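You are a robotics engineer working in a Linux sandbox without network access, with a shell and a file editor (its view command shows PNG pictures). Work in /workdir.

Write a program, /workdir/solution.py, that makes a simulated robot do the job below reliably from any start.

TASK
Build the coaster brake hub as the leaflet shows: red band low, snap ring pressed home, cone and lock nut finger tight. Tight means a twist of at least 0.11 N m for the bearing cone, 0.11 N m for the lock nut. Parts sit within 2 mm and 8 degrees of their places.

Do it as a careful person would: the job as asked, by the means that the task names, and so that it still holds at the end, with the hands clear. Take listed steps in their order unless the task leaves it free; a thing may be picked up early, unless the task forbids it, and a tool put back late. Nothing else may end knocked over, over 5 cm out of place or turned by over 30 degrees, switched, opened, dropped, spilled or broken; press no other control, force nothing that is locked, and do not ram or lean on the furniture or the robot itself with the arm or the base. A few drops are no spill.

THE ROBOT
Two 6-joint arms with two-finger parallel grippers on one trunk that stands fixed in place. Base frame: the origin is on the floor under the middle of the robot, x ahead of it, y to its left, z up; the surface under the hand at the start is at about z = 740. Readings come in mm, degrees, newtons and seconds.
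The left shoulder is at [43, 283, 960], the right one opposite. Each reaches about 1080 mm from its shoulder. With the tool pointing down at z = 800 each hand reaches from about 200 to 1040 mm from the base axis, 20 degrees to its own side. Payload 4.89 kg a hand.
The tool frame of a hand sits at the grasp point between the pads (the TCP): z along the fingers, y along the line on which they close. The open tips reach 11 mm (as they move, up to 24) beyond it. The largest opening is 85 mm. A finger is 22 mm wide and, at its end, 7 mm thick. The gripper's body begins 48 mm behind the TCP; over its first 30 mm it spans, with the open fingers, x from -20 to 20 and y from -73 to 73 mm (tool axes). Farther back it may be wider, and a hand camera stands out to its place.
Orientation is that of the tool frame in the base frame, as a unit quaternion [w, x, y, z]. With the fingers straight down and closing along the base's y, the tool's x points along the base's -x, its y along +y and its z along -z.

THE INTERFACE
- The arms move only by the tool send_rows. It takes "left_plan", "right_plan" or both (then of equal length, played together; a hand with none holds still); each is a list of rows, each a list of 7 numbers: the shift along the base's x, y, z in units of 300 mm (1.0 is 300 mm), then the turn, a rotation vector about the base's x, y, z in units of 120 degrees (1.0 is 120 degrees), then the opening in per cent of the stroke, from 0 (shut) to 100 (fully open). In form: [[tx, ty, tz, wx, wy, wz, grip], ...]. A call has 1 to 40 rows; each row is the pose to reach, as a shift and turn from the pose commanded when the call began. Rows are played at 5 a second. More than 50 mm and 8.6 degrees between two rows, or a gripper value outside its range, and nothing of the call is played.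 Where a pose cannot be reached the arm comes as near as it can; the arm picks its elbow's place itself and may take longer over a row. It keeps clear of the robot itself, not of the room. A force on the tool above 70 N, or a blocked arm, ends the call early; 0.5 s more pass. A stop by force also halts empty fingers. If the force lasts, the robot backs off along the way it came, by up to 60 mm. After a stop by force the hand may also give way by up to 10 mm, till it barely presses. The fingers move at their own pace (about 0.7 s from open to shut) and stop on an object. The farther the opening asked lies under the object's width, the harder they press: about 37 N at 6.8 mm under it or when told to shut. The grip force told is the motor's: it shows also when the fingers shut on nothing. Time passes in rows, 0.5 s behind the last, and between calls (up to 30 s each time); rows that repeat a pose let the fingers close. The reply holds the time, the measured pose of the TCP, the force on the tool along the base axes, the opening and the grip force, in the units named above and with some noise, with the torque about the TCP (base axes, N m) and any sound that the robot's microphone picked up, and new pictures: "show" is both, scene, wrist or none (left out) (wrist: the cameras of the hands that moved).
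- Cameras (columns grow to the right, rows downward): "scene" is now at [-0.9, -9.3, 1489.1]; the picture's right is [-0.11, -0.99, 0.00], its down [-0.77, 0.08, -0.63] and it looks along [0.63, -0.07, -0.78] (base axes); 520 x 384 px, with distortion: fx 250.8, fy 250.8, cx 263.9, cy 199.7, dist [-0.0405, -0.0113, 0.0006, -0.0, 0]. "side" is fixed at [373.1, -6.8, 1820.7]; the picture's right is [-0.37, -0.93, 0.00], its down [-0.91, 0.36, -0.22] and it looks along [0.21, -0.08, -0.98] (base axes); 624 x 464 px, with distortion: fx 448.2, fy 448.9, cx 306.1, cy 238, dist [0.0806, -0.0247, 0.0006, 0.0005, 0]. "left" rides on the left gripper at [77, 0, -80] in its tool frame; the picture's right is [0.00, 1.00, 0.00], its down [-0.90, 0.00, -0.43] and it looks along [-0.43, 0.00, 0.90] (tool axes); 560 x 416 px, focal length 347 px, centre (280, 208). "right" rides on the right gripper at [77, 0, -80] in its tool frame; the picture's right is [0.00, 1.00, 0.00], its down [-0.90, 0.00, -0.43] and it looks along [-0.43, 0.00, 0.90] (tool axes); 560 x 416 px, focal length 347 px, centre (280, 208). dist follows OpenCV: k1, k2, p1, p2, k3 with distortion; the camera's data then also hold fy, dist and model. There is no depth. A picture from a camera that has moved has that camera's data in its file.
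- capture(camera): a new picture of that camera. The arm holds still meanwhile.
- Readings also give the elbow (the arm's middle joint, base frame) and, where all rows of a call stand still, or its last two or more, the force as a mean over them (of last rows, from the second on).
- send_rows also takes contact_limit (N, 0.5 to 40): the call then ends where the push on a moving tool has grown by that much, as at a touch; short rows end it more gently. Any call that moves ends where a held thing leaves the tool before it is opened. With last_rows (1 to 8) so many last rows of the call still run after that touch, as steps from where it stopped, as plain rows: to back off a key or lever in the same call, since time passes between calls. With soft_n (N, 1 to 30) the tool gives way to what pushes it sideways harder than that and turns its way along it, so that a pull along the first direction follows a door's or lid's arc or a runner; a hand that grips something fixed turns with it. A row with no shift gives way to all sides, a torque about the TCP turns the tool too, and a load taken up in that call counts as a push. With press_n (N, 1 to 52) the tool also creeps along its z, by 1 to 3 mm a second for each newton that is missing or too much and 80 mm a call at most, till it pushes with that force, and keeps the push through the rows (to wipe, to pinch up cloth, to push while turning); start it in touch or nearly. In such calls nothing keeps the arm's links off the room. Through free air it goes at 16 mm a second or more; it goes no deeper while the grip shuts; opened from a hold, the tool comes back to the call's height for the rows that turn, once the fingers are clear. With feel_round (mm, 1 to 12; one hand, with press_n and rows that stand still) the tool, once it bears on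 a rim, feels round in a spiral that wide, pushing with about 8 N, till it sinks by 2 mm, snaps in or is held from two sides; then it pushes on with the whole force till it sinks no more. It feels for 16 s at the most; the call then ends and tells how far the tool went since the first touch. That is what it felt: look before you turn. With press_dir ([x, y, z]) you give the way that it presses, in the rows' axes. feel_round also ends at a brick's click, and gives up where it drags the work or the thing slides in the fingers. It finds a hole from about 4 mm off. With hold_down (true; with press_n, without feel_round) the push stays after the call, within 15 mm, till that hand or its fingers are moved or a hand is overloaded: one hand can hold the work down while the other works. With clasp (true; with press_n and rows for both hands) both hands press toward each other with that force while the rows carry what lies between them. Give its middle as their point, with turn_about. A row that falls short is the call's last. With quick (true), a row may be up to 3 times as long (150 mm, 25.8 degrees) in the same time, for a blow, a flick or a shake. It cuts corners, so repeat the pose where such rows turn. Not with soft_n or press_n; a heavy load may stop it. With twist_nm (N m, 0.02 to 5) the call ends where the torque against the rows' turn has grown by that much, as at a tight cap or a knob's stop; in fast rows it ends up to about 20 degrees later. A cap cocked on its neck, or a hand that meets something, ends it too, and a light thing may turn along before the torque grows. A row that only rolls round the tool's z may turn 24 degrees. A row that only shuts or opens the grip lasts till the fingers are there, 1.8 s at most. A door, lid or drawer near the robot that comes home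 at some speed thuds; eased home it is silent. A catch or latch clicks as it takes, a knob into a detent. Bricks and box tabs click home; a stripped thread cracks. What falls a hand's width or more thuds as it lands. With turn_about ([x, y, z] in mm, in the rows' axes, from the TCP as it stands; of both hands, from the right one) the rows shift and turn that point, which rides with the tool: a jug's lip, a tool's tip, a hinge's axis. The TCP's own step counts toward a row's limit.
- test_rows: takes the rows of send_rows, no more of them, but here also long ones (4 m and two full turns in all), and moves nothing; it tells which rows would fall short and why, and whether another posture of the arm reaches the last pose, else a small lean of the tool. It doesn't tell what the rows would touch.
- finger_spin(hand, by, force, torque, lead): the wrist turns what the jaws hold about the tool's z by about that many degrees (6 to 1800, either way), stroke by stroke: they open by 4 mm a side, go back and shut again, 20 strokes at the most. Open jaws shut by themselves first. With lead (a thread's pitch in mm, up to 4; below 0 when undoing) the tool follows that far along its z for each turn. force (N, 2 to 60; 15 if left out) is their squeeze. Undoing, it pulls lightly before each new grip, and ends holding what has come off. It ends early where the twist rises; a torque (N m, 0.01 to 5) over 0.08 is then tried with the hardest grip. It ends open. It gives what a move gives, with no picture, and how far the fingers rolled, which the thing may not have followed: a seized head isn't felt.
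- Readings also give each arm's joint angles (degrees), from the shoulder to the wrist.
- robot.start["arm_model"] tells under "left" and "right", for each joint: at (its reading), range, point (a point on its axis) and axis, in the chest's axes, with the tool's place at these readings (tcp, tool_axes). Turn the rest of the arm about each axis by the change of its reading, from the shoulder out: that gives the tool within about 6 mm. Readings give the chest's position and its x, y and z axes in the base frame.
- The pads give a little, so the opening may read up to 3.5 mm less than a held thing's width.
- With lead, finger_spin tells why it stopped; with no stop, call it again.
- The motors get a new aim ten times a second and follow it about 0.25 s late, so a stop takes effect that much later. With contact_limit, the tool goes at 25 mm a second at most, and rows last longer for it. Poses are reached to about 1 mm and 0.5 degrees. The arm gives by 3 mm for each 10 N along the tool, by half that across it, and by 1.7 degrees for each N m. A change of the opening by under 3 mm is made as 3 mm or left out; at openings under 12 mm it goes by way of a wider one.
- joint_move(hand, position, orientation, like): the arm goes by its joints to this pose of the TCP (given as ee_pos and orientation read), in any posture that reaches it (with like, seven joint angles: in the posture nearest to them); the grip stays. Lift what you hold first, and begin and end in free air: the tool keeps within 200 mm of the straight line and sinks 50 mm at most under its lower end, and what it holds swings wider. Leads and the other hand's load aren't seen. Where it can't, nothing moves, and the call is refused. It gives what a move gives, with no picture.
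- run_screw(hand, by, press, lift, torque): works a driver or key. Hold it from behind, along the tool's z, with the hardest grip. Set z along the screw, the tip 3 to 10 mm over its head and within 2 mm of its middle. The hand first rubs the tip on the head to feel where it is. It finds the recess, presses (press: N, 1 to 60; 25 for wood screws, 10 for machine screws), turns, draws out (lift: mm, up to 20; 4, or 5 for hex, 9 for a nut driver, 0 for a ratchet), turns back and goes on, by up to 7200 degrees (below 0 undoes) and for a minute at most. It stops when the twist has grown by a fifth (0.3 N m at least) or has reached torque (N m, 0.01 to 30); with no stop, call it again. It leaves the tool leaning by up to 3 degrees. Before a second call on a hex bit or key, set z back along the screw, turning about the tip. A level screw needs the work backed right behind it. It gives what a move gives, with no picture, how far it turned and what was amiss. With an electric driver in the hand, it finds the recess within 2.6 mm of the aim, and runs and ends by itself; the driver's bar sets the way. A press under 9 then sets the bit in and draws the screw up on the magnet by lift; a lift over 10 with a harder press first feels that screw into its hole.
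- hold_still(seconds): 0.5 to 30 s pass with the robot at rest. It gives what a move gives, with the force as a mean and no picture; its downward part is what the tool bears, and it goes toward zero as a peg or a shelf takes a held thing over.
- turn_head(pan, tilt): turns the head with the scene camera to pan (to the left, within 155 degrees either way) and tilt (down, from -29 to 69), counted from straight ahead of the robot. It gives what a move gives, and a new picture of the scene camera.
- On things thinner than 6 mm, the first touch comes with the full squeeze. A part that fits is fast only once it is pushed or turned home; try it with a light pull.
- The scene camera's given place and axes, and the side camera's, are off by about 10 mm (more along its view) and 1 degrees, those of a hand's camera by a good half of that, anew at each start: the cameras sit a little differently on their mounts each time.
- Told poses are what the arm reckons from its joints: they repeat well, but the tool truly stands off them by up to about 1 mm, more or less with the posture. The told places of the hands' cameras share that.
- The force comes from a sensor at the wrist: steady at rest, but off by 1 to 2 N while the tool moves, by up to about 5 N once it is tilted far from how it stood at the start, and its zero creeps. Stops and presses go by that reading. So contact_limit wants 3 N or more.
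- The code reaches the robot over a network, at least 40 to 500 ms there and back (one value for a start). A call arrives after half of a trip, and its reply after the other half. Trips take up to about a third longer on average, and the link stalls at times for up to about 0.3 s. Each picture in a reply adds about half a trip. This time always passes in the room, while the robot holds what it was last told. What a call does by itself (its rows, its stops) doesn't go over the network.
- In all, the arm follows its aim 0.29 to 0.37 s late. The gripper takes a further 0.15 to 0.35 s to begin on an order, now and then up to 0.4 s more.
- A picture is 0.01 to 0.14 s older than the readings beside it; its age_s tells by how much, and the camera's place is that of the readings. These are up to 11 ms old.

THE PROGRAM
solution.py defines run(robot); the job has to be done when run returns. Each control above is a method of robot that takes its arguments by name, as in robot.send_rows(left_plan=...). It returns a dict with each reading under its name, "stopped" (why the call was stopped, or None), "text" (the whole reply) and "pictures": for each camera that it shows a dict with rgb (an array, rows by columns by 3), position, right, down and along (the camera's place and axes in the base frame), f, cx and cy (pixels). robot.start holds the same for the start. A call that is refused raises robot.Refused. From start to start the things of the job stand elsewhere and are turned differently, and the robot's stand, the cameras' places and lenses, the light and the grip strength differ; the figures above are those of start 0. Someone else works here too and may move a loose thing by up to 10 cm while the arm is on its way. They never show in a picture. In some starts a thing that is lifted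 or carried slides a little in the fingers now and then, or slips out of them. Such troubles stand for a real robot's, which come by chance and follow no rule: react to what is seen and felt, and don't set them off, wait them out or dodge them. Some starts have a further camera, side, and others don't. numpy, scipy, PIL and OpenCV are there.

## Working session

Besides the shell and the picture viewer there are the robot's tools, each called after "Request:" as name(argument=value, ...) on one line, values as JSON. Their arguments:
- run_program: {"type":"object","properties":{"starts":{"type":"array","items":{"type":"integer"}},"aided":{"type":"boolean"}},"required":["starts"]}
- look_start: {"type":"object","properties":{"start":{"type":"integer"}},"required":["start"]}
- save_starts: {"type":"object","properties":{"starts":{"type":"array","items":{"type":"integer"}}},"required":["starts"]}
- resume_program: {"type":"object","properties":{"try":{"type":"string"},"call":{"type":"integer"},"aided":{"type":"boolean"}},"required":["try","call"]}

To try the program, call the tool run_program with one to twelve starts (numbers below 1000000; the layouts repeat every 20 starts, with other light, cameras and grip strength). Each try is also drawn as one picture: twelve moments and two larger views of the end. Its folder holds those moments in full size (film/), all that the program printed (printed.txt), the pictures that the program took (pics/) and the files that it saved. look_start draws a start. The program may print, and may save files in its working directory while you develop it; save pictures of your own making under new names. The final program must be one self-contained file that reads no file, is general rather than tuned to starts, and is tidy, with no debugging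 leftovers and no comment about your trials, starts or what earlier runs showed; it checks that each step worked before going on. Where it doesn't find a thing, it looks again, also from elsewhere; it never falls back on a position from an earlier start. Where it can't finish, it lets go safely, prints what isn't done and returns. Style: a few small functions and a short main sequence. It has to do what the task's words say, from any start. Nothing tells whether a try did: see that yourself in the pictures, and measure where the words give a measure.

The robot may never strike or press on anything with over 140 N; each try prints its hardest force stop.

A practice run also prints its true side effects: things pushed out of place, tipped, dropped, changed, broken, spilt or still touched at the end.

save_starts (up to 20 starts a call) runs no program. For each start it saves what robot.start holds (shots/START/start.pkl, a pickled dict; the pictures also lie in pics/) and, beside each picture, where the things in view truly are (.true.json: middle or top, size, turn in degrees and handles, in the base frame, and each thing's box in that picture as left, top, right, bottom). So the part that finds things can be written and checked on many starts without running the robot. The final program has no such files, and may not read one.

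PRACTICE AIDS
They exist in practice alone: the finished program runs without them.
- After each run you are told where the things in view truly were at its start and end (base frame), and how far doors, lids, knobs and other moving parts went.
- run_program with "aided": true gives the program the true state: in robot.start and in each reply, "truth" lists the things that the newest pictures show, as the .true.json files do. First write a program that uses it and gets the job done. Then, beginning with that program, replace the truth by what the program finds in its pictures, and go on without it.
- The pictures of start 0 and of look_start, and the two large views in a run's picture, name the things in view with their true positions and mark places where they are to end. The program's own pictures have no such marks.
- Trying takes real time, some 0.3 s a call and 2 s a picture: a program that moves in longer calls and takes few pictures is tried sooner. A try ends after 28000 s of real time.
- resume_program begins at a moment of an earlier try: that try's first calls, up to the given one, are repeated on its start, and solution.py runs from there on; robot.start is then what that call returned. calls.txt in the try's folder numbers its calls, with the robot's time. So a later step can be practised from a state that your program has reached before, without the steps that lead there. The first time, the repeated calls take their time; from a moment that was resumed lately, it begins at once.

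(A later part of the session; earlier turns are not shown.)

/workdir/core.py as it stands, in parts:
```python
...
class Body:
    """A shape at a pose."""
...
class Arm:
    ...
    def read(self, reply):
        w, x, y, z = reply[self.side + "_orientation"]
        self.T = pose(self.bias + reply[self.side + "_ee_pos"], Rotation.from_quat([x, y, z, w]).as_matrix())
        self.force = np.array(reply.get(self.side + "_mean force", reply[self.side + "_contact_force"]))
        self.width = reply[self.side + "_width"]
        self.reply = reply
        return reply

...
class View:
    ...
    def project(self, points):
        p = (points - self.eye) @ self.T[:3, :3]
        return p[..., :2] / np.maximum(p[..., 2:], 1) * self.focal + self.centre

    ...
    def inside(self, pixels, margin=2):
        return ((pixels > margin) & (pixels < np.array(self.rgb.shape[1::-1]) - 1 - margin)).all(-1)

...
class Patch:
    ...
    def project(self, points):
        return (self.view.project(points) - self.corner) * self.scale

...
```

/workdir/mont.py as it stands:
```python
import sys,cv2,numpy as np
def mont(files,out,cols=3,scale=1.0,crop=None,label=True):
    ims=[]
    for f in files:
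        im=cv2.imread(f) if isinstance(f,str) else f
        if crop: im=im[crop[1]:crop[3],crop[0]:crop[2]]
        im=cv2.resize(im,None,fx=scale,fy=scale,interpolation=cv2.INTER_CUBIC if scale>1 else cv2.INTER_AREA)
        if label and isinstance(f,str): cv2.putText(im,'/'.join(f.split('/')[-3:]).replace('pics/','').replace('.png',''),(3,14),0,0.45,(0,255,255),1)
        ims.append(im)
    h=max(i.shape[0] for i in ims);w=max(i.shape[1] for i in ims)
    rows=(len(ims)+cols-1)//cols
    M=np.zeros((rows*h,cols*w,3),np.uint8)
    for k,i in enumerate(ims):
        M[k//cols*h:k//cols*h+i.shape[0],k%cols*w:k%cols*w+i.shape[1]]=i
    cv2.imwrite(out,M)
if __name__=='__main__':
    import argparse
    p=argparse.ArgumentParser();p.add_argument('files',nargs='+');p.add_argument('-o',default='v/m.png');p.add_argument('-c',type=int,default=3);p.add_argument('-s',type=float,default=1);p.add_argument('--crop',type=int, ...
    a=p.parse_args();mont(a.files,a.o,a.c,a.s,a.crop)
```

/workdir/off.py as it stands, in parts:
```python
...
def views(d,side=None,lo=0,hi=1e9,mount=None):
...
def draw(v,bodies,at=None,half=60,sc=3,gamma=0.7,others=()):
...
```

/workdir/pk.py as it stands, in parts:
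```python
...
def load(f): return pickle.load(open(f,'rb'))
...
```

```bash
cd /workdir && ls runs | tail -30 | tr '\n' ' '; ls runs/024_start0; grep -v '  seat \|wiggle' runs/024_start0/notes.txt | cut -c1-210 | head -230; nproc; free -g; cat exp/x1.py
```

```text
021_start22 021_start23 021_start24 021_start25 021_start26 021_start27 021_start28 021_start29 021_start30 021_start31 022_start32 022_start33 022_start34 022_start35 022_start36 022_start37 022_start38 022_start39 023_start11 023_start3 024_start0 024_start11 024_start12 024_start14 024_start15 024_start3 024_start5 024_start7 025_start5 026_start14 calls.txt
film
film.png
log.txt
notes.txt
pics
pk
printed.txt
solution.py
st
[44]   found hub shell 1.53 [ 733.97 -492.39  775.  ] tilt 0
[44]   found driver 1.45 [ 595.94 -218.47  760.  ] tilt 0
[44]   found brake shoe 1.56 [ 781.   -305.67  753.  ] tilt 0
[44]   found brake shoe 1.46 [ 674.93 -196.16  753.  ] tilt 0
[44]   found clutch cone 1.60 [755.55 -74.28 752.  ] tilt 0
[44]   found bearing cone 1.68 [ 744.84 -370.74  745.5 ] tilt 0
[44]   found clutch spring 1.23 [462.67 -24.1  747.  ] tilt 0
[54] right 0 [-2.49  2.68 12.3   0.04  0.41  0.08]
[54]   fixture 0.63 [ 550.66 -161.    739.68] bias [ 0.06 -0.18  0.32]
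[65] left 0 [ 5.43 -0.29 -0.14 -0.11 -0.09 -0.19]
[65]   fixture 0.51 [ 550.43 -160.38  740.46] bias [ 0.29 -0.8  -0.46]
[65] STEP 0 large dust cover t=159
[69]   inspect 1.45 [503.23  58.21 763.54] [ 0.33 -0.41 -0.46] tilt 4.4 yaw 89 ['1.45/0', '1.16/0', '1.12/1', '1.12/1']
[69]   plan right pitch -28 side 4 held [-5.17  0.   19.26] yaws 37 60 tilts 32 28 [ 550.72 -161.19  774.  ]
[73]   hover 0.79 [1.   0.86] [0.2  0.46 0.  ]
[75]    sink  -0.3 [-1.2  0.8  0.3]
[76]   grip 52.0 [-0.03  0.17 -0.25] [-1.23  0.61  0.32]
[79]   in hand 0.70 (0.70) [-0.53  0.04 -0.17] [-0.   -1.44 -0.  ] width 52.0
[79]   axle 0.88 [-0.44 -0.18  0.  ]
[80]    settle 0.35 [ -0.13  -0.09 123.84]
[81]    sink  0.6 [-0.5  2.6  0.4]
[87]    settle 0.8 [-0.13  0.71 13.94]
[88]    sink  the force on the tool changed 3.2 [-0.4  1.2 -0.5]
[90]    sink  0.6 [-3.9  0.5  3.1]
[98]   seated 0.67 [0.67 0.61 0.46] [ 0.28  0.65 -1.56] [-3.22 -1.29 -0.29] [([550.0, -160.0, 776.0], -62.0, 0, [774.0, 778.0])]
[98] STEP 1 large ball ring t=230
[103]   inspect 1.37 [499.6  148.03 765.  ] [ 0.33 -0.49  0.  ] tilt 0.0 yaw -87 ['1.05/12', '1.03/15', '0.98/14', '0.97/1']
[103]   plan right pitch -28 side 7.5 held [-9.61 -0.   24.02] yaws 48 15 tilts 28 28 [ 550.72 -161.19  778.  ]
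[107]   hover 0.72 [1.   0.77] [0.24 0.29 0.  ]
[109]    sink  -0.3 [-0.6  0.1  0.5]
[110]   grip 39.6 [-0.02  0.51 -0.3 ] [-0.51 -0.03  0.13]
[113]   in hand 0.56 (0.56) [-0.58  0.04 -0.5 ] [0.01 0.12 0.01] width 39.6
[113]   axle 0.85 [-0.71 -0.25  0.  ]
[116]    settle 0.5 [ -0.34  -0.08 119.96]
[117]    sink  0.4 [-1.3  0.6  0.3]
[118]    settle 0.45 [0.06 0.42 9.46]
[119]    sink  1.6 [-1.9  3.6  5.9]
[127]   seated 0.38 [0.38 0.31 0.31 0.27 0.24] [ 2.04  0.01 -0.14] [ 0.89 -0.61 -0.03] [([550.0, -161.0, 781.0], -121.0, 0, [778.0, 784.0])]
[127] STEP 2 clutch spring t=298
[131]   inspect 1.22 [462.42 -24.27 747.  ] [-0.25 -0.17  0.  ] tilt 0.0 yaw 0 ['1.22/0', '1.13/7', '1.06/6', '0.98/9']
[131]   plan right pitch -28 side 7.5 held [-10.79  -0.    27.15] yaws 30 15 tilts 28 28 [ 550.72 -161.19  796.  ]
[134]   hover 0.59 [1.   0.55] [ 0.44 -0.14  0.  ]
[136]    sink  -0.2 [-1.1  0.6  0.3]
[137]   grip 16.0 [ 0.89  0.2  -0.22] [-0.94  0.32  0.33]
[140]   in hand 0.64 (0.59) [ 1.24 -0.08 -2.07] [-0.01 -7.7  -0.01] width 16.0
[140]   axle 0.63 [-0.26  0.07  0.  ]
[141]    settle 0.35 [ -0.11   0.15 102.61]
[142]    sink : the force on the tool change 3.3 [-1.7  0.8  1.4]
[159]    feel  it sank and bears again, or is held from two side [-1.71  1.55  2.41] [-2.12  1.69  3.61]
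[160]    sink  the force on the tool changed 3.4 [-1.5  0.4  1. ]
[177]    feel  it sank and bears again, or is held from two side [-0.11  1.75  2.11] [-1.96  0.88  3.83]
[178]    sink  the force on the tool changed 3.1 [-1.8  0.7  0.5]
[195]    feel  [-1.21  0.15  3.11] [-1.81  0.89  3.  ]
[196]    sink  the force on the tool changed 2.7 [-1.2  1.1 -0.2]
[196] TROUBLE the clutch spring does not go down
[202]   in hand 0.63 (0.63) [-0.84  0.23 -0.4 ] [0.   0.08 0.  ] width 15.6
[204]    sink  the force on the tool changed 3.7 [-1.5  0.8  0.6]
[255]   found hub shell 1.51 [ 734.27 -492.73  775.  ] tilt 0
[255]   found driver 1.44 [ 595.93 -218.55  760.  ] tilt 0
[255]   found brake shoe 1.58 [ 781.24 -305.84  753.  ] tilt 0
[255]   found brake shoe 1.46 [ 675.1  -196.27  753.  ] tilt 0
[255]   found clutch cone 1.63 [755.7 -74.6 752. ] tilt 0
[255]   found bearing cone 1.69 [ 745.11 -370.98  745.5 ] tilt 0
[255]   found clutch spring 1.38 [ 395.35 -270.64  747.  ] tilt 0
[255] STEP 2 clutch spring t=564
[259]   inspect 1.26 [ 395.6  -270.69  747.  ] [ 0.26 -0.05  0.  ] tilt 0.0 yaw -0 ['1.25/0', '1.12/7', '1.05/6', '0.98/5']
[259]   plan right pitch -28 side 7.5 held [-10.79   0.    27.15] yaws -0 15 tilts 28 28 [ 550.72 -161.19  796.  ]
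[262]   hover 0.56 [1.   0.53] [0.06 0.18 0.  ]
[264]    sink  -0.7 [-1.1  1.   0.1]
[265]   grip 15.6 [ 0.06  0.05 -0.72] [-1.35  0.8   0.41]
[268]   in hand 0.67 (0.61) [ 1.25  0.01 -1.79] [ 0.   -7.69  0.  ] width 15.6
[268]   axle 0.61 [-0.34  0.1   0.  ]
[272]    settle 0.55 [  0.24  -0.48 102.48]
[273]    sink : the force on the tool change 4.0 [-2.8  1.   1.2]
[290]    feel  [-1.06  2.52  4.58] [-1.66  0.49  3.11]
[291]    sink  the force on the tool changed 3.3 [-1.3  0.1 -0.2]
[308]    feel  [-1.16  0.52  2.68] [-1.84  0.47  3.  ]
[309]    sink  the force on the tool changed 2.7 [-1.5  0.9  0.3]
[326]    feel  [-1.36  0.72  1.78] [-1.94  0.43  3.18]
[327]    sink  the force on the tool changed 2.7 [-1.5  1.1  0.1]
[327] TROUBLE the clutch spring does not go down
[332]   in hand 0.60 (0.60) [-0.99  0.15 -0.55] [ 0.   -0.47 -0.  ] width 15.6
[334]    sink  the force on the tool changed 3.4 [-2.2  0.8  0.9]
[384]   found hub shell 1.54 [ 734.23 -492.63  775.  ] tilt 0
[384]   found driver 1.45 [ 596.01 -218.7   760.  ] tilt 0
[384]   found brake shoe 1.55 [ 781.22 -305.91  753.  ] tilt 0
[384]   found brake shoe 1.48 [ 675.17 -196.32  753.  ] tilt 0
[384]   found clutch cone 1.63 [755.72 -74.59 752.  ] tilt 0
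[384]   found bearing cone 1.67 [ 745.19 -370.92  745.5 ] tilt 0
[384]   found clutch spring 1.37 [ 396.06 -270.64  747.  ] tilt 0
[384] STEP 2 clutch spring t=874
[388]   inspect 1.27 [ 395.94 -270.5   747.  ] [-0.12  0.14  0.  ] tilt 0.0 yaw 0 ['1.27/0', '1.13/6', '1.10/6', '1.10/6']
[388]   plan right pitch -28 side 7.5 held [-10.79   0.    27.15] yaws 0 15 tilts 28 28 [ 550.72 -161.19  796.  ]
[391]   hover 0.55 [1.   0.54] [0.21 0.23 0.  ]
[393]    sink  0.3 [-1.5  0.6 -0.2]
[394]   grip 15.6 [-0.23 -0.14  0.28] [-1.62  0.54  0.27]
[397]   in hand 0.62 (0.57) [-1.98  0.18  6.01] [0.02 7.71 0.01] width 15.6
[397]   axle 0.76 [-0.24  0.06  0.  ]
[398]    settle 0.35 [  0.13  -0.08 102.34]
[399]    sink : the force on the tool change 75.0 [-1.   0.7 -0.8]
[401]    sink  0.7 [-0.8  3.7  1.7]
[410]   seated 0.64 [0.64 0.64 0.46] [-0.47 -0.36  1.62] [1.54 0.31 0.13] [([550.0, -160.0, 803.0], 49.0, 0, [796.0, 810.0])]
[410] STEP 3 brake shoe t=961
[415]   inspect 1.43 [ 780.99 -305.26  753.  ] [-0.22  0.65  0.  ] tilt 0.0 yaw 142 ['1.42/0', '1.41/0', '1.18/8', '1.12/9']
[415]   plan right pitch -14 side -4 held [ 6.97  0.   36.22] yaws 142 0 tilts 14 14 [ 550.72 -161.19  785.  ]
[418]   hover 0.63 [1.   0.54] [-0.19  0.13  0.  ]
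[420]    sink  0.1 [ 0.2 -0.8  0.2]
[421]   grip 31.6 [ 0.72 -0.01  0.07] [ 0.32 -0.42  0.12]
[424]   in hand 0.58 (0.58) [-0.35  0.11 -0.38] [-0.01  0.06  0.01] width 31.6
[424]   axle 0.81 [-0.88 -0.03  0.  ]
[427]    settle 0.45 [-0.34  0.1  14.17]
[428]    sink  -0.3 [-0.9  0.3 -0.4]
[429]    in True [-0.34  0.6   2.17] [ 0.1  0.7 -0.6]
[430]    sink  the force on the tool changed 2.1 [-1.1  0.4  0.2]
[440]   seated 0.63 [0.63 0.32 0.21] [-0.58 -0.21 -1.15] [ 0.54 -0.36 -0.12] [([559.0, -160.0, 798.0], -90.0, 0, [785.0, 811.0])]
[440] STEP 4 brake shoe t=1020
[444]   inspect 1.40 [ 674.85 -195.82  753.  ] [-0.32  0.51  0.  ] tilt 0.0 yaw 101 ['1.40/0', '1.39/0', '1.10/9', '1.03/0']
[444]   plan right pitch 14 side 4 held [-5.03  0.   35.64] yaws -79 0 tilts 14 14 [ 550.72 -161.19  785.  ]
[447]   hover 0.61 [1.   0.81] [0.07 0.06 0.  ]
[449]    sink  -0.3 [-0.3 -0.2  0. ]
[450]   grip 31.6 [-0.15 -0.05 -0.34] [ 0.16 -0.47 -0.12]
[453]   in hand 0.67 (0.66) [-1.19  0.11  5.36] [ 0.    6.46 -0.01] width 31.6
[453]   axle 0.87 [0.24 0.12 0.  ]
[455]    settle 0.35 [ 0.23 -0.01 13.52]
[456]    sink  -0.2 [ 0.2 -0.7 -0.5]
[457]    in False [ 1.63 -0.31  1.32] [ 0.1 -0.6 -0.6]
[458]    sink  0.7 [ 0.5 -0.9 -0.7]
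[466]   seated 0.70 [0.7  0.42 0.3 ] [-0.44 -0.49 -0.53] [ 0.05  1.65 -1.58] [([539.0, -161.0, 798.0], 89.0, 0, [784.0, 811.0]), ([559.0, -160.0, 798.0], -90.0, 0, [785.0, 811.0])]
[466] STEP 5 clutch cone t=1075
[470]   inspect 1.50 [755.26 -74.14 752.  ] [-0.47  0.44  0.  ] tilt 0.0 yaw -1 ['1.49/0', '1.19/0', '1.19/0', '1.18/0']
[470]   plan right pitch -28 side 0 held [-6.81 -0.   32.88] yaws -31 15 tilts 28 28 [ 550.72 -161.19  807.  ]
[473]   hover 0.75 [1.   0.73] [0.26 0.06 0.  ]
[475]    sink  -0.1 [-1.8  0.6  0.6]
[476]   grip 30.8 [-0.06  0.21 -0.11] [-1.94  0.53  0.61]
[479]   in hand 0.72 (0.72) [ 0.49  0.05 -0.03] [-0.   -0.31 -0.  ] width 30.8
[479]   axle 0.71 [-0.77 -0.35  0.  ]
[483]    settle 0.5 [ 0.09  0.38 90.81]
[484]    sink  -0.1 [-1.6  0.3 -0.5]
[484]    settle 0.35 [-0.01  0.28  6.91]
[485]    sink  1.1 [-1.6  0.   1.5]
[494]   seated 0.77 [0.77 0.73 0.34] [ 0.42 -0.54 -0.8 ] [ 0.07 -0.05  0.12] [([550.0, -161.0, 819.0], -71.0, 0, [807.0, 831.0])]
[494] STEP 6 hub shell t=1132
[494]   pinch right 1.8755576478982778 6
[498]    sink  -0.3 [ 0.5 -0.6 -0.6]
[500]    settle 0.5 [-0.25  0.41 -0.49]
[501]   pinched 31.6 [ 0.18  0.03 -0.25]
[507]   inspect 1.37 [ 734.44 -492.49  775.  ] [0.21 0.14 0.  ] tilt 0.0 yaw 1 ['1.37/0', '1.34/179', '0.99/1', '0.98/8']
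[507]   plan right pitch 0 side 0 held [ 0.    0.   82.97] yaws -14 15 tilts 0 0 [ 550.72 -161.19  778.  ]
[510]   hover 0.65 [1.  0.8] [-0.49  0.19  0.  ]
[512]    sink  0.4 [-0.2  0.1  0. ]
[513]   grip 46.8 [ 0.31 -0.08  0.45] [-0.32 -0.15 -0.06]
[516]   in hand 0.62 (0.62) [ 0.13 -0.31 -0.47] [ 0.05 -0.05 -0.  ] width 46.8
[516]   axle 0.00 [0. 0. 0.]
[517]    settle 0.35 [ -0.2   -0.14 120.17]
[518]    sink  0.7 [ 0.2  0.1 -2.3]
[522]    settle 0.6 [ 0.4  -0.04 33.47]
[523]    sink : the force on the tool change 1.9 [-0.2  0.4 -2.5]
[532]   seated 0.77 [0.77 0.72 0.72] [ 0.43 -0.45  0.42] [-0.07 -0.1   0.13] [([551.0, -161.0, 813.0], -125.0, 0, [778.0, 848.0])]
[532] STEP 7 large ball ring t=1217
[537]   inspect 1.34 [669.59 149.9  765.  ] [ 0.25 -0.47  0.  ] tilt 0.0 yaw -87 ['1.12/9', '1.02/14', '0.98/13', '0.94/2']
[537]   plan right pitch 0 side 7.5 held [-7.5   0.   25.55] yaws 33 15 tilts 0 0 [ 550.72 -161.19  846.5 ]
[541]   hover 0.64 [1.   0.77] [0.15 0.17 0.  ]
[543]    sink  0.1 [-0.1  0.3 -0.2]
[544]   grip 39.6 [ 0.23 -0.08  0.07] [-0.34  0.15  0.31]
[547]   in hand 0.69 (0.69) [-0.45 -0.   -0.76] [ 0.01 -0.06 -0.  ] width 39.6
[547]   axle 0.75 [-0.86 -0.06  0.  ]
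[550]    sink  -0.2 [-0.4 -0.1  0.2]
[550]    settle 0.35 [-0.15 -0.28  4.85]
[551]    sink  0.3 [-0.2  0.8 -0.2]
[560]   seated 0.61 [0.61 0.45 0.48] [-0.18 -0.83  0.51] [ 3.18  0.1  -0.16] [([550.0, -161.0, 847.0], -104.0, 0, [844.0, 850.0])]
[560] STEP 8 driver t=1282
[564]   inspect 1.54 [ 596.08 -218.16  760.  ] [0.07 0.54 0.  ] tilt 0.0 yaw -1 ['1.51/0', '1.48/3', '1.41/3', '1.29/8']
[564]   plan right pitch 0 side 0 held [ 0.    0.   53.78] yaws -16 15 tilts 0 0 [ 550.72 -161.19  823.5 ]
[567]   hover 0.62 [1.   0.85] [ 0.12 -0.13  0.  ]
[569]    sink  -0.1 [-0.6 -0.2 -0.2]
[570]   grip 34.0 [-0.54 -0.29 -0.05] [-0.41  0.25  0.37]
[573]   in hand 0.58 (0.58) [-0.21 -0.01  0.63] [-0.03  0.3  -0.  ] width 34.0
[573]   axle 0.69 [-1.22 -0.06  0.  ]
[574]    settle 0.35 [-0.15 -0.08 74.87]
[575]    sink  0.7 [2.1 2.8 2.2]
[583]   seated 0.69 [0.69 0.65 0.62] [-0.37 -0.58 -0.14] [ 0.11 -0.57 -3.81] [([550.0, -161.0, 844.0], -75.0, 0, [823.0, 864.0])]
[583] STEP 9 small dust cover t=1334
[588]   inspect 1.41 [586.41 236.46 763.5 ] [ 0.64 -0.64  0.  ] tilt 0.0 yaw -88 ['1.31/3', '1.03/2', '1.01/2', '1.01/2']
[588]   plan left pitch 0 side 4 held [-4.   0.  19.3] yaws 2 -45 tilts 0 0 [ 550.72 -161.19  853.  ]
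[591]   hover 0.58 [1.   0.79] [-0.78 -0.01  0.  ]
[593]    sink  0.0 [ 0.3 -0.7  0.8]
[594]   grip 48.8 [-0.34  0.02  0.04] [ 0.32 -0.68  0.93]
[597]   in hand 0.53 (0.53) [-0.16 -0.14  0.48] [ 0.04  0.67 -0.  ] width 48.8
[597]   axle 0.71 [-0.72  0.47  0.  ]
[599]    settle 0.45 [-0.18  0.13 45.57]
[600]    sink  -0.3 [-0.2 -0.8  0.3]
[601]    settle 0.45 [-0.18 -0.07 12.87]
[602]    sink  1.0 [ 0.6 -0.6  3. ]
[610]   seated 0.65 [0.65 0.59 0.35] [ 0.01 -1.06  0.67] [ 1.73  0.21 -0.35] [([551.0, -161.0, 855.0], -135.0, 0, [853.0, 856.0])]
[610] STEP 10 hub sprocket t=1391
[617]    spins [0.59 0.59 0.69 0.6  0.59 0.6  0.55 0.55 0.55 0.55 0.55 0.58 0.56 0.56 0.59] [ 30.  38.  46.  54.  62.  69.  81.  85.  94. 102. 111. 121. 126. 135. 143.]
[622]   inspect 1.50 [598.2   61.98 765.5 ] [ 0.35 -0.44  0.  ] tilt 0.0 yaw -88 ['1.14/0', '1.05/1', '1.05/0', '1.01/1']
[622]    spins [0.65 0.58 0.58 0.58 0.6  0.62 0.59 0.57 0.58 0.61 0.59 0.58 0.58 0.58] [ -88.  -62.  -36.  -11.   15.   41.   67.   92.  118.  144.  169. -165. -139. -113.]
[622]   plan right pitch 0 side 0 held [ 0.    0.   16.55] yaws 15 29 tilts 0 0 [ 550.72 -161.19  856.  ]
[626]   hover 0.66 [1.  0.8] [0.04 0.43 0.  ]
[628]    sink  -0.4 [-0.5  0.1  0.1]
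[629]   grip 61.5 [-0.04 -0.09 -0.36] [-0.49  0.19 -0.02]
[632]   in hand 0.63 (0.63) [-0.03  0.09 -0.55] [-0.02 -0.41 -0.04] width 61.5
[632]   axle 0.76 [-1.12 -0.47  0.  ]
[635]    settle 0.5 [-0.12 -0.44 42.29]
[636]    sink  -0.4 [-0.3  0.  -0.4]
[637]    settle 0.45 [-0.02  0.36  9.79]
[638]    sink  2.0 [-0.9  0.3  5.2]
[646]   seated 0.58 [0.58 0.53 0.38] [-0.19 -0.36  0.56] [ 0.12 -0.23  0.28] [([550.0, -160.0, 858.0], -74.0, 0, [856.0, 859.0])]
[646] STEP 11 snap ring t=1468
[651]   inspect 1.15 [495.67 233.72 763.75] [-0.17  0.24  0.  ] tilt 0.0 yaw -86 ['1.05/3', '1.01/11', '0.97/11', '0.93/13']
[651]   plan left pitch 0 side -4 held [ 4.   -0.   20.76] yaws -11 -45 tilts 0 0 [ 550.72 -161.19  861.8 ]
[654]   hover 0.61 [1.   0.66] [-0.32 -0.41  0.  ]
[656]    sink  0.3 [ 0.  -0.7  0.5]
[657]   grip 42.0 [-0.2  -0.75  0.28] [ 0.27 -0.73  0.49]
[660]   in hand 0.47 (0.47) [0.02 0.04 0.84] [-0.01  0.03 -0.  ] width 42.0
[660]   axle 0.50 [-0.69  0.3   0.  ]
[662]    sink  -0.4 [ 0.2 -0.7  0.2]
[663]    settle 0.45 [ 0.27 -0.03  4.65]
[664]    sink  0.3 [-0.6 -0.5  1.2]
[670]    settle 0.35 [-0.13 -0.02  2.35]
[671]    sink  1.3 [-0.3 -0.4  1.8]
[672]    press 15 [ 0.47 -1.02 -0.85] [-1.83  0.48 13.66] 33.2 False
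[673]    press 30 [ 0.37 -0.82 -1.95] [-4.52  1.39 28.  ] 34.3 True
[680]   seated 0.49 [0.49 0.42 0.36] [ 0.11 -0.07 -0.24] [-0.68 -0.96  0.04] [([551.0, -160.0, 861.0], -123.0, 0, [860.0, 863.0])]
[680] STEP 12 small ball ring t=1542
[684]   inspect 1.28 [589.61 151.88 764.5 ] [ 0.41 -0.26  0.  ] tilt 0.0 yaw -87 ['1.00/13', '0.96/17', '0.91/1', '0.90/0']
[684]   plan right pitch 0 side 7.5 held [-7.5   0.   26.18] yaws 33 15 tilts 0 0 [ 550.72 -161.19  862.7 ]
[688]   hover 0.69 [1.   0.68] [ 0.09 -0.02  0.  ]
[690]    sink  0.4 [-0.7 -0.2 -0.4]
2
               total        used        free      shared  buff/cache   available
Mem:               3           0           3           0           0           3
Swap:              0           0           0
def tru(robot, cam, *kinds):
    ts = robot.capture(camera=cam).get('truth') or []
    return [(t['name'], t['centre'], t['tilt'], t['foot_top_z']) for t in ts if t['name'] in kinds and t['centre'][2] > 770]
def run(robot):
    robot = Rec(robot); bench = Bench(robot); arm = bench.arms[1]
    print(arm.T[:3,3], arm.width)
    if arm.width > 40:
        K = ('hub shell', 'large ball ring', 'clutch cone', 'brake shoe')
        arm.opening = 39
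        print(tru(robot, 'scene', *K))
        arm.play([arm.aim]*8, press_n=12); print(arm.T[:3,3], arm.force, tru(robot, 'scene', *K))
        arm.grip(56); arm.rise(40); print(tru(robot, 'scene', *K))
    else:
        for k in range(7):
            r = arm.read(robot.finger_spin(hand='right', by=300, force=15, torque=0.2, lead=1.0))
            print(r['time_s'], arm.T[:3,3], arm.width, arm.force, r['text'].split('\n')[-3:], tru(robot, 'scene', 'bearing cone'))
```

```bash
cd /workdir && for s in 0 3 5 7 11 12 14 15; do echo "== $s"; grep 'bias' runs/024_start$s/notes.txt | sed 's/.*bias//' | tr '\n' ' '; echo; awk '/STEP/{p=($3==12)} p' runs/024_start$s/notes.txt | grep -v '  seat \|found\|inspect\|hover\|axle\|STEP' | cut -c1-130 | head -24; done
```

```text
== 0
 [ 0.06 -0.18  0.32]  [ 0.29 -0.8  -0.46] 
[684]   plan right pitch 0 side 7.5 held [-7.5   0.   26.18] yaws 33 15 tilts 0 0 [ 550.72 -161.19  862.7 ]
[690]    sink  0.4 [-0.7 -0.2 -0.4]
[691]   grip 22.8 [-0.12 -0.4   0.44] [-0.49 -0.13  0.31]
[694]   in hand 0.63 (0.63) [-0.61 -0.03 -0.43] [ 0.  -0.5 -0. ] width 22.8
[696]    sink  -0.0 [-0.4  0.2 -0.5]
[696]    settle 0.35 [ 0.07 -0.23  4.96]
[697]    sink  the force on the tool changed 1.6 [-0.1  0.   0.6]
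[698]      wiggle 0.9 0 [ 0.97 -0.13] 0.0 [-2.38  0.06  4.52]
[699]      wiggle 0.9 60 [0.97 0.67] -2.0 [-0.52 -0.32 -0.24]
[708]   seated 0.61 [0.61 0.51 0.58] [-0.17  0.04  0.72] [ 0.86 -2.01 -0.11] [([551.0, -160.0, 863.0], -105.0, 0, [861.0, 866.0])]
== 3
 [-0.14 -0.06  1.12]  [ 0.04 -0.38 -1.05] 
[428]   plan left pitch 0 side 7.5 held [-7.5   0.   26.18] yaws -16 -30 tilts 0 0 [ 550.54 -111.08  862.7 ]
[433]    sink  -0.2 [ 0.4 -0.2 -0.4]
[434]   grip 22.7 [-0.06  0.31 -0.23] [ 0.43 -0.08 -0.05]
[437]   in hand 0.50 (0.48) [ 1.59  0.27 -0.57] [ 0.    0.39 -0.  ] width 22.7
[439]    sink  1.0 [ 0.9 -0.1 -0.5]
[440]    settle 0.45 [-0.38 -0.01  6.11]
[441]    sink the force on the tool changed  2.1 [0.7 0.1 0.8]
[442]      wiggle 0.9 0 [ 0.62 -0.31] -0.1 [-0.68  0.12  3.55]
[443]      wiggle 0.9 60 [0.62 0.49] -0.1 [ 0.13 -1.39  3.58]
[444]      wiggle 0.9 120 [0.22 0.99] -0.1 [ 1.65 -1.63  3.54]
[445]      wiggle 0.9 180 [-0.38  0.69] -0.2 [1.6  0.94 3.27]
[446]      wiggle 0.9 240 [-0.18 -0.21] -0.1 [0.45 1.48 3.5 ]
[447]      wiggle 0.9 300 [ 0.62 -0.41] -0.1 [-0.84  0.48  3.31]
[448]      wiggle 1.8 0 [ 0.92 -0.11] -0.1 [-2.22 -0.79  3.32]
[449]      wiggle 1.8 36 [1.02 0.09] -0.1 [-2.75 -0.97  3.42]
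[450]      wiggle 1.8 72 [1.22 1.29] 0.1 [ 0.57 -1.81  3.06]
[451]      wiggle 1.8 108 [-0.08  1.69] 0.0 [ 1.65 -1.    3.  ]
[452]      wiggle 1.8 144 [-0.58  1.79] 0.0 [ 1.82 -0.14  3.2 ]
[453]      wiggle 1.8 180 [-0.88  1.39] -0.3 [1.69 1.3  3.45]
[454]      wiggle 1.8 216 [-0.78  0.09] -0.2 [0.51 2.43 3.93]
[455]      wiggle 1.8 252 [-0.48 -0.01] -0.2 [-2.72  6.17  4.78]
[456]      wiggle 1.8 288 [-0.28 -0.01] -0.2 [-3.36  6.78  4.82]
[457]      wiggle 1.8 324 [0.32 0.29] -0.1 [-5.22  5.02  4.93]
[457] TROUBLE the small ball ring does not go down
== 5
 [ 0.2  -0.19  2.37]  [ 0.15  0.24 -1.1 ] 
== 7
 [-0.16  0.22  1.07]  [-0.24 -0.33 -0.81] 
[757]   plan right pitch 0 side 7.5 held [-7.5   0.   26.18] yaws 38 15 tilts 0 0 [ 550.52 -159.96  862.7 ]
[763]    sink  0.3 [-0.3 -1.1  1.1]
[764]   grip 22.8 [0.36 0.44 0.29] [-0.19 -0.85  1.06]
[767]   in hand 0.57 (0.57) [-0.2  -0.   -0.04] [-0.  -0.5 -0. ] width 22.8
[769]    sink  0.5 [0.  0.  0.7]
[773]    settle 0.6 [-0.28  0.18  5.38]
[774]    sink  the force on the tool changed 1.2 [ 0.3 -0.1  1.4]
[783]   seated 0.63 [0.63 0.48 0.51] [ 0.08 -0.47  1.59] [-1.04 -2.19 -0.13] [([550.0, -160.0, 865.0], -105.0, 9, [860.0, 870.0])]
== 11
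 [-0.02  0.48  0.7 ]  [-0.    0.54 -0.81] 
[553]   plan right pitch 0 side 7.5 held [-7.5  -0.   26.18] yaws 43 15 tilts 0 0 [ 599.65 -158.7   862.7 ]
[559]    sink  0.4 [0.1 0.2 0.8]
[560]   grip 22.8 [-0.4  -0.07  0.42] [ 0.09 -0.19  1.1 ]
[563]   in hand 0.55 (0.55) [-0.68 -0.2  -0.62] [-0.   -0.73 -0.  ] width 22.8
[565]    sink  0.6 [ 0.1 -0.1  1.5]
[565]    settle 0.35 [-0.24 -0.09  5.61]
[566]    sink : the force on the tool change 1.2 [0.  0.  1.5]
[567]      wiggle 0.9 0 [ 1.16 -0.09] -0.4 [-1.62  0.02  4.98]
[568]      wiggle 0.9 60 [0.76 0.11] -1.3 [-0.46 -0.78  2.99]
[576]   seated 0.58 [0.58 0.47 0.54] [-0.74 -0.09  1.42] [ 1.91 -3.25 -0.14] [([600.0, -159.0, 863.0], -91.0, 0, [861.0, 866.0])]
== 12
 [-0.17 -0.73  1.26]  [-0.38 -1.2  -1.31] 
[542]   plan left pitch 0 side 7.5 held [-7.5   0.   26.18] yaws -10 -31 tilts 0 0 [600.25 -61.01 862.7 ]
[547]    sink  0.2 [ 0.  -0.2 -0.2]
[548]   grip 0.0 [0.43 0.18 0.21] [-0.39 -1.41  2.65]
[548] TROUBLE the small ball ring is not between the fingers
[601]   plan left pitch 0 side 7.5 held [-7.5   0.   26.18] yaws -10 -31 tilts 0 0 [600.25 -61.01 862.7 ]
[606]    sink  -0.3 [-0.1 -0.2 -0.1]
[607]   grip 0.0 [ 0.16 -0.49 -0.29] [-1.03 -0.06  3.52]
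[607] TROUBLE the small ball ring is not between the fingers
== 14
 [-0.3   0.21  0.1 ]  [-0.23  0.59 -0.46] 
[440]   plan left pitch 0 side 7.5 held [-7.5   0.   26.18] yaws 3 -30 tilts 0 0 [650.12 -58.93 862.7 ]
[445]    sink  0.5 [-0.2 -0.5  0.2]
[446]   grip 0.0 [-0.27 -0.24  0.46] [-0.14 -0.76  3.71]
[446] TROUBLE the small ball ring is not between the fingers
[499]   plan left pitch 0 side 7.5 held [-7.5   0.   26.18] yaws 2 -30 tilts 0 0 [650.12 -58.93 862.7 ]
[504]    sink  -0.5 [-0.2 -0.7 -0.4]
[505]   grip 22.8 [-0.54  0.07 -0.54] [-0.3  -0.62 -0.32]
[508]   in hand 0.49 (0.49) [0.18 0.34 0.21] [-0.01 -0.34  0.  ] width 22.8
[510]    sink  0.7 [ 0.  -0.9  0. ]
[510]    settle 0.35 [0.2  0.11 5.74]
[511]    sink  -0.5 [ 0.3 -1.   0. ]
[519]   seated 0.50 [0.5 0.5 0.5] [-1.52  1.01  6.85] [-1.96 -1.17 -0.21] [([650.0, -60.0, 863.0], -157.0, 0, [861.0, 866.0])]
[526]   seated 0.59 [0.59 0.48 0.54] [-0.16 -0.02 -0.29] [-1.85 -0.77 -0.04] [([650.0, -60.0, 863.0], -157.0, 0, [861.0, 866.0])]
== 15
 [ 0.04 -0.1   0.48]  [-0.19 -0.14 -1.9 ] 
```

```bash
cd /workdir && cat > t18.py <<'E'
import re,sys,numpy as np
np.set_printoptions(precision=1,suppress=True,linewidth=200)
for d in sys.argv[1:]:
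    L=open(d+'/notes.txt').read().split('\n'); bias={}
    for i,l in enumerate(L):
        m=re.match(r'\[\d+\] (left|right) 0',l)
        if m: bias[m[1]]=float(L[i+1].split('bias')[1].strip(' []').split()[2])
    out=[];cur=None
    for l in L:
        if 'STEP' in l: cur=dict(k=int(l.split()[2]),s=[])
        elif cur is None: continue
        elif ' plan ' in l: cur['arm']=l.split()[2]
        elif 'inspect' in l: cur['dz0']=float(re.findall(r'\[([^\]]*)\]',l)[2].split()[2])
        elif 'in hand' in l: cur['ih']=re.findall(r'\[([^\]]*)\]',l)[1].split()[2]
        elif ' sink ' in l: cur['s'].append((float(l.split('[')[1].split()[-1]),float(l.split('[')[2].strip(']').split()[2])))
        elif 'press 15' in l: print(d[-7:],'snap',cur['arm'],'bias',bias[cur['arm']],'tips believed %.1f told %.1f'%(862.5+cur['s'][-1][0],862.5+cur['s'][-1][0]-bias[cur['arm']]),cur['s'][-1])
        elif 'seated' in l and cur['k'] in (0,1,2,5,6,8,9,10) and cur.get('s'):
            out.append('%d%s %.1f/%.0f ih%.1f'%(cur['k'],cur['arm'][0],cur['s'][-1][0]-1,cur['s'][-1][1],float(cur['ih']))); cur['s']=[]
    print('   ',' | '.join(out))
E
python3 t18.py runs/024_start* runs/023_start*
```

```text
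_start0 snap left bias -0.46 tips believed 863.8 told 864.3 (1.3, 1.8)
    0r -0.4/3 ih-0.2 | 1r 0.6/6 ih-0.5 | 2r -0.3/2 ih6.0 | 5r 0.1/2 ih-0.0 | 6r 0.9/-2 ih-0.5 | 8r -0.3/2 ih0.6 | 9l 0.0/3 ih0.5 | 10r 1.0/5 ih-0.6
start11 snap right bias 0.7 tips believed 864.6 told 863.9 (2.1, 1.7)
    0r 0.7/7 ih0.4 | 1r 0.7/2 ih0.0 | 2r 0.2/6 ih-0.4 | 5r -0.2/4 ih0.2 | 6r 1.2/3 ih-0.2 | 8r 0.1/4 ih0.0 | 9l 0.1/2 ih0.6 | 10r 1.1/5 ih-1.1
start12 snap left bias -1.31 tips believed 863.3 told 864.6 (0.8, 0.8)
    0l 0.1/4 ih0.6 | 1l 0.1/3 ih0.6 | 2r -0.1/5 ih0.0 | 5r -0.4/0 ih0.1 | 6r 1.2/2 ih-0.1 | 8r -0.4/2 ih0.6 | 9l -1.2/1 ih1.7 | 10l 0.1/2 ih0.2
start14 snap left bias -0.46 tips believed 863.7 told 864.2 (1.2, 2.3)
    0l -0.6/4 ih1.3 | 1l 0.2/3 ih0.0 | 2r 1.4/5 ih-2.2 | 5r -0.2/3 ih-0.7 | 6r 1.3/3 ih-0.4 | 8r -0.3/1 ih0.5 | 9l -0.3/3 ih0.8 | 10l 0.7/4 ih-0.1
    0l 0.3/1 ih0.4 | 1l 0.1/3 ih0.4 | 2r 0.4/5 ih-0.1 | 5r 0.2/0 ih-0.2 | 6r 1.2/4 ih1.0
_start3 snap left bias -1.05 tips believed 863.6 told 864.6 (1.1, 1.5)
    0l -0.3/3 ih0.7 | 1l -0.1/2 ih0.2 | 2r 0.5/8 ih-0.1 | 5r -0.4/3 ih0.2 | 6r 0.8/1 ih-0.3 | 8r -0.4/-1 ih0.9 | 9l -0.8/-0 ih1.6 | 10r 1.4/1 ih-0.4
    0l 0.4/5 ih0.6 | 1l 0.5/5 ih0.5 | 2r 0.3/3 ih-0.7 | 5r 0.3/2 ih-1.1
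_start7 snap right bias 1.07 tips believed 865.2 told 864.1 (2.7, 1.2)
    0r -0.3/-1 ih3.0 | 1r 0.8/2 ih-0.3 | 2r 0.8/-1 ih2.1 | 5r 0.1/0 ih0.1 | 6r 1.6/5 ih-0.3 | 8r 0.5/3 ih1.3 | 9r 0.5/4 ih0.2 | 10r 1.6/10 ih0.3Traceback (most recent call last):
  File "/workdir/t18.py", line 4, in <module>
    L=open(d+'/notes.txt').read().split('\n'); bias={}
      ~~~~^^^^^^^^^^^^^^^^
FileNotFoundError: [Errno 2] No such file or directory: 'runs/023_start11/notes.txt'
```

```bash
cd /workdir; python3 - <<'E'
import re,collections
for d in ('024_start14','024_start3'):
    prev=0;prevsim=0;T=collections.Counter();N=collections.Counter();S=collections.Counter()
    for l in open(f'runs/{d}/log.txt'):
        p=l.split()
        try: t=float(p[1])
        except: continue
        T[p[3]]+=t-prev;N[p[3]]+=1;prev=t
        if p[2]!='None': S[p[3]]+=float(p[2])-prevsim;prevsim=float(p[2])
    print(d,dict(T),dict(N),{k:round(v) for k,v in S.items()})
E
tail -5 runs/024_start14/log.txt | cut -c1-300; cat runs/024_start14/printed.txt | tail; tail -3 runs/024_start14/calls.txt; cat runs/025_start5/printed.txt runs/026_start14/printed.txt | cut -c1-400
```

```text
024_start14 {'send_rows': 1156.0, 'capture': 82.0, 'finger_spin': 153.0} {'send_rows': 420, 'capture': 148, 'finger_spin': 5} {'send_rows': 1140, 'finger_spin': 219}
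024_start3 {'send_rows': 1227.0, 'capture': 126.0} {'send_rows': 452, 'capture': 190} {'send_rows': 1393}
584 1386 1351.8 send_rows {'right_plan': 5} [662.9, -80.5, 948.8] 25.2 [0.4, -0.3, 0.8] [0.0, 0.06, 0.01] 
585 1386 None capture {'camera': 'right'} None None None None taken
586 1387 1354.2 send_rows {'right_plan': 7} [645.3, -48.1, 951.7] 25.2 [0.5, -0.7, -2.2] [0.02, -0.02, 0.0] 
587 1388 None capture {'camera': 'right'} None None None None taken
589 1391 1358.9 send_rows {'right_plan': 16} [380.3, -560.1, 1099.6] 25.2 [0.4, 0.0, -0.2] [-0.01, 0.08, -0.01] 
Trouble: the small ball ring is not between the fingers
587 1354.2 s capture
588 1354.7 s capture
589 1358.9 s send_rows
[550.1 -10.2 861.4] 46.5
[('large ball ring', [551.0, -10.0, 781.0], 0, [778.0, 784.0]), ('brake shoe', [559.0, -10.0, 798.0], 0, [785.0, 811.0]), ('brake shoe', [541.0, -10.0, 798.0], 0, [785.0, 811.0]), ('clutch cone', [550.0, -10.0, 819.0], 0, [807.0, 831.0]), ('hub shell', [551.0, -10.0, 813.0], 0, [778.0, 848.0])]
[550.5 -10.  861.3] [-1.52 -2.08  8.86] [('large ball ring', [551.0, -10.0, 781.0], 0, [778.0, 785.0]), ('brake shoe', [559.0, -10.0, 798.0], 0, [785.0, 811.0]), ('brake shoe', [541.0, -10.0, 798.0], 0, [785.0, 811.0]), ('clutch cone', [550.0, -10.0, 819.0], 0, [807.0, 831.0]), ('hub shell', [551.0, -10.0, 813.0], 0, [778.0, 848.0])]
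[('large ball ring', [551.0, -10.0, 781.0], 0, [778.0, 784.0]), ('brake shoe', [559.0, -10.0, 798.0], 0, [785.0, 811.0]), ('brake shoe', [541.0, -10.0, 798.0], 0, [785.0, 811.0]), ('clutch cone', [550.0, -10.0, 819.0], 0, [807.0, 831.0]), ('hub shell', [551.0, -10.0, 813.0], 0, [778.0, 848.0])]
[650.2 -59.9 897.5] 24.9
1099.1 [650.2 -59.8 896.8] 37.5 [ 0.45 -0.18 -0.46] ['head pan, tilt: [0.5, 47.0]', 'fingers rolled: 300.0', 'strokes: 3'] [('bearing cone', [650.0, -60.0, 875.0], 0, [870.0, 881.0])]
1127.7 [650.3 -60.3 896.9] 37.5 [ 1.35 -0.32  0.14] ['head pan, tilt: [0.5, 47.0]', 'fingers rolled: 300.0', 'strokes: 3'] [('bearing cone', [650.0, -60.0, 874.0], 0, [869.0, 880.0])]
1157.2 [650.6 -60.3 896.5] 37.5 [ 0.71 -0.16 -0.01] ['head pan, tilt: [0.5, 47.0]', 'fingers rolled: 300.0', 'strokes: 4'] [('bearing cone', [650.0, -60.0, 873.0], 0, [868.0, 879.0])]
1177.2 [650.3 -60.  896.1] 37.5 [ 0.75 -0.76  0.24] ['head pan, tilt: [0.5, 47.0]', 'fingers rolled: 300.0', 'strokes: 3'] [('bearing cone', [650.0, -60.0, 873.0], 0, [867.0, 878.0])]
1220.5 [650.2 -60.3 896.3] 37.5 [-0.17 -0.63 -0.32] ['fingers rolled: 229.0', 'strokes: 5', 'stopped: the twist at the wrist rose to the torque asked for'] [('bearing cone', [650.0, -60.0, 872.0], 0, [866.0, 877.0])]
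1233.8 [650.  -60.3 896.4] 37.5 [ 0.5  -0.21 -0.1 ] ['fingers rolled: 1.0', 'strokes: 2', 'stopped: the twist at the wrist rose to the torque asked for'] [('bearing cone', [650.0, -60.0, 872.0], 0, [866.0, 877.0])]
1247.0 [650.  -60.2 896.5] 37.5 [ 0.56 -0.27  0.22] ['fingers rolled: 0.0', 'strokes: 2', 'stopped: the twist at the wrist rose to the torque asked for'] [('bearing cone', [650.0, -60.0, 872.0], 0, [866.0, 877.0])]
```

```bash
cd /workdir && for s in 0 7 11 14; do echo "== $s"; awk '/STEP/{p=($3>=13)} p' runs/024_start$s/notes.txt | grep 'sink\|spin\|TROUB\|plan' | cut -c1-120 | sed 's/the force on the tool changed/T/; s/the twist at the wrist rose to the torque asked for/TW/' | head -30; done
```

```text
== 0
[712]   plan right pitch 0 side 0 held [ 0.    0.   27.12] yaws -0 15 tilts 0 0 [ 550.72 -161.19  866.5 ]
[717]    sink  0.5 [-0.1 -0.1 -0.4]
[725]    sink  0.2 [-0.8  0.  -0.6]
[726]    sink  T 4.7 [-0.5 -0.1 -0.7]
[727]    spin [-1.35  0.33  3.24] None ['fingers rolled: 1050.0']
[728]    spin [-1.55  0.53  2.84] TW ['fingers rolled: 386.0']
[741]   plan right pitch 0 side 0 held [ 0.    0.   25.87] yaws -53 15 tilts 8 0 [ 550.72 -161.19  877.7 ]
[746]    sink  0.4 [ 0.  -0.6 -0.4]
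[755]    sink  T 9.7 [-0.5 -0.2 -1.5]
[757]    sink  -0.6 [-3.   0.9 -0.4]
[758]    sink  T 7.5 [-3.6  0.2  0.3]
[759]    spin [-4.04  0.58 11.98] the grip shut on nothing ['fingers rolled: 967.0']
[760]    spin [-3.74  0.58 12.08] TW ['fingers rolled: 0.0']
== 7
[787]   plan left pitch 14 side 4 held [-1.7   0.   29.84] yaws -165 -45 tilts 14 14 [ 708. -153.  740.]
[793]    sink  -0.3 [-1.1 -0.2  1.2]
[799]    sink T  9.1 [ 0.1 -0.2  1. ]
[808]   plan right pitch 0 side 0 held [ 0.    0.   27.12] yaws 15 15 tilts 0 0 [ 550.52 -159.96  866.5 ]
[813]    sink  -0.4 [ 0.3 -0.2 -0.1]
[821]    sink  0.1 [ 0.2 -0.2  0.1]
[822]    sink  T 4.6 [ 0.  -0.2  0.2]
[823]    spin [-1.15  0.22  3.11] None ['fingers rolled: 1050.0']
[824]    spin [-1.25  0.32  3.01] TW ['fingers rolled: 380.0']
[837]   plan right pitch 0 side 0 held [ 0.    0.   25.87] yaws 2 15 tilts 11 0 [ 550.52 -159.96  877.7 ]
[842]    sink  0.7 [-0.3 -1.1  1.6]
[849]    sink  -0.5 [ 0.5 -0.7  0.9]
[850]    sink  T 6.3 [ 0.3 -0.8  1.1]
[851]    spin [-2.61 -0.22  5.08] None ['fingers rolled: 1050.0']
[852]    spin [-2.61  0.28  9.38] the force on the tool passed its limit at 70 N (the readings are from after the stop);
[853]    spin [-2.11 -0.12  9.98] TW ['fingers rolled: 0.0']
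== 11
[580]   plan right pitch 0 side 0 held [ 0.    0.   27.12] yaws 15 15 tilts 0 0 [ 599.65 -158.7   866.5 ]
[585]    sink  -0.1 [0.1 0.  0.9]
[595]    sink  T 22.0 [-0.6 -0.5 -0.2]
[600]    sink  0.8 [ 0.9 -4.   2.3]
[601]    sink  T 5.7 [-2.  -2.6  1. ]
[602]    spin [-0.7  -0.95  4.33] None ['fingers rolled: 1050.0']
[603]    spin [-0.9  -1.45  3.63] TW ['fingers rolled: 381.0']
[616]   plan right pitch 0 side 0 held [ 0.    0.   25.87] yaws 41 15 tilts 10 0 [ 599.65 -158.7   877.7 ]
[621]    sink  -0.1 [-0.3  0.3 -0.2]
[631]    sink  T 7.3 [-0.1  0.8  1.1]
[649]    sink  T 3.9 [ 0.5 -0.2  0.7]
[650]    spin [ 1.7 -1.2 10.5] the grip shut on nothing ['fingers rolled: 557.0']
[651]    spin [ 2.2 -1.3 10.6] TW ['fingers rolled: 0.0']
[665] TROUBLE the lock nut is not on its seat
[714] TROUBLE no lock nut is to be seen
[761] TROUBLE no lock nut is to be seen
== 14
[530]   plan right pitch 0 side 0 held [ 0.    0.   27.12] yaws 1 15 tilts 0 0 [650.12 -58.93 866.5 ]
[535]    sink  -0.2 [ 0.1 -0.2  0.4]
[546]    sink  -0.6 [ 0.5 -0.6 -0.1]
[547]    sink  T 4.8 [ 0.4 -0.7  0.2]
[548]    spin [-0.15 -0.46  3.33] None ['fingers rolled: 1050.0']
[549]    spin [-0.15 -0.86  2.83] TW ['fingers rolled: 387.0']
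[561]   plan right pitch 0 side 0 held [ 0.    0.   25.87] yaws -7 15 tilts 10 0 [650.12 -58.93 877.7 ]
[566]    sink  0.8 [0.  0.1 0.5]
[576]    sink  -0.3 [0.1 0.1 0.4]
[577]    sink  T 6.2 [ 0.5 -0.4  0.6]
[578]    spin [-1.18 -0.59  6.  ] None ['fingers rolled: 1050.0']
[579]    spin [-0.98  0.81 10.5 ] the grip shut on nothing ['fingers rolled: 128.0']
[580]    spin [-0.88  1.01 10.5 ] TW ['fingers rolled: 0.0']
```

```bash
cd /workdir && cat > t19.py <<'E'
from off import *
V=views('runs/024_start14',lo=520,hi=560)+views('runs/024_start0',lo=715,hi=760)
print([v.n for v in V])
V=views('runs/024_start14',lo=446,hi=503)
print([v.n for v in V])
d=pickle.load(open(sorted(glob.glob('runs/024_start14/st/12*'))[0],'rb')); B=Body(*d['furniture'][0])
V=[v for v in V if v.inside(v.project(B.middle),60)]
V.sort(key=lambda v:np.linalg.norm(v.eye-B.middle))
mont([draw(v,[B],half=0,sc=1.4) for v in V[1:5:2]],'v/m.png',2,1.0)
E
python3 t19.py
```

```text
[523, 525, 528, 530, 533, 539, 554, 556, 559, 715, 721, 734, 736, 739, 741, 744, 750]
[453, 455, 458, 460, 462, 464, 466, 468, 470, 472, 476, 478, 480, 482, 484, 486, 488, 490, 492, 494, 497, 499, 502]
```

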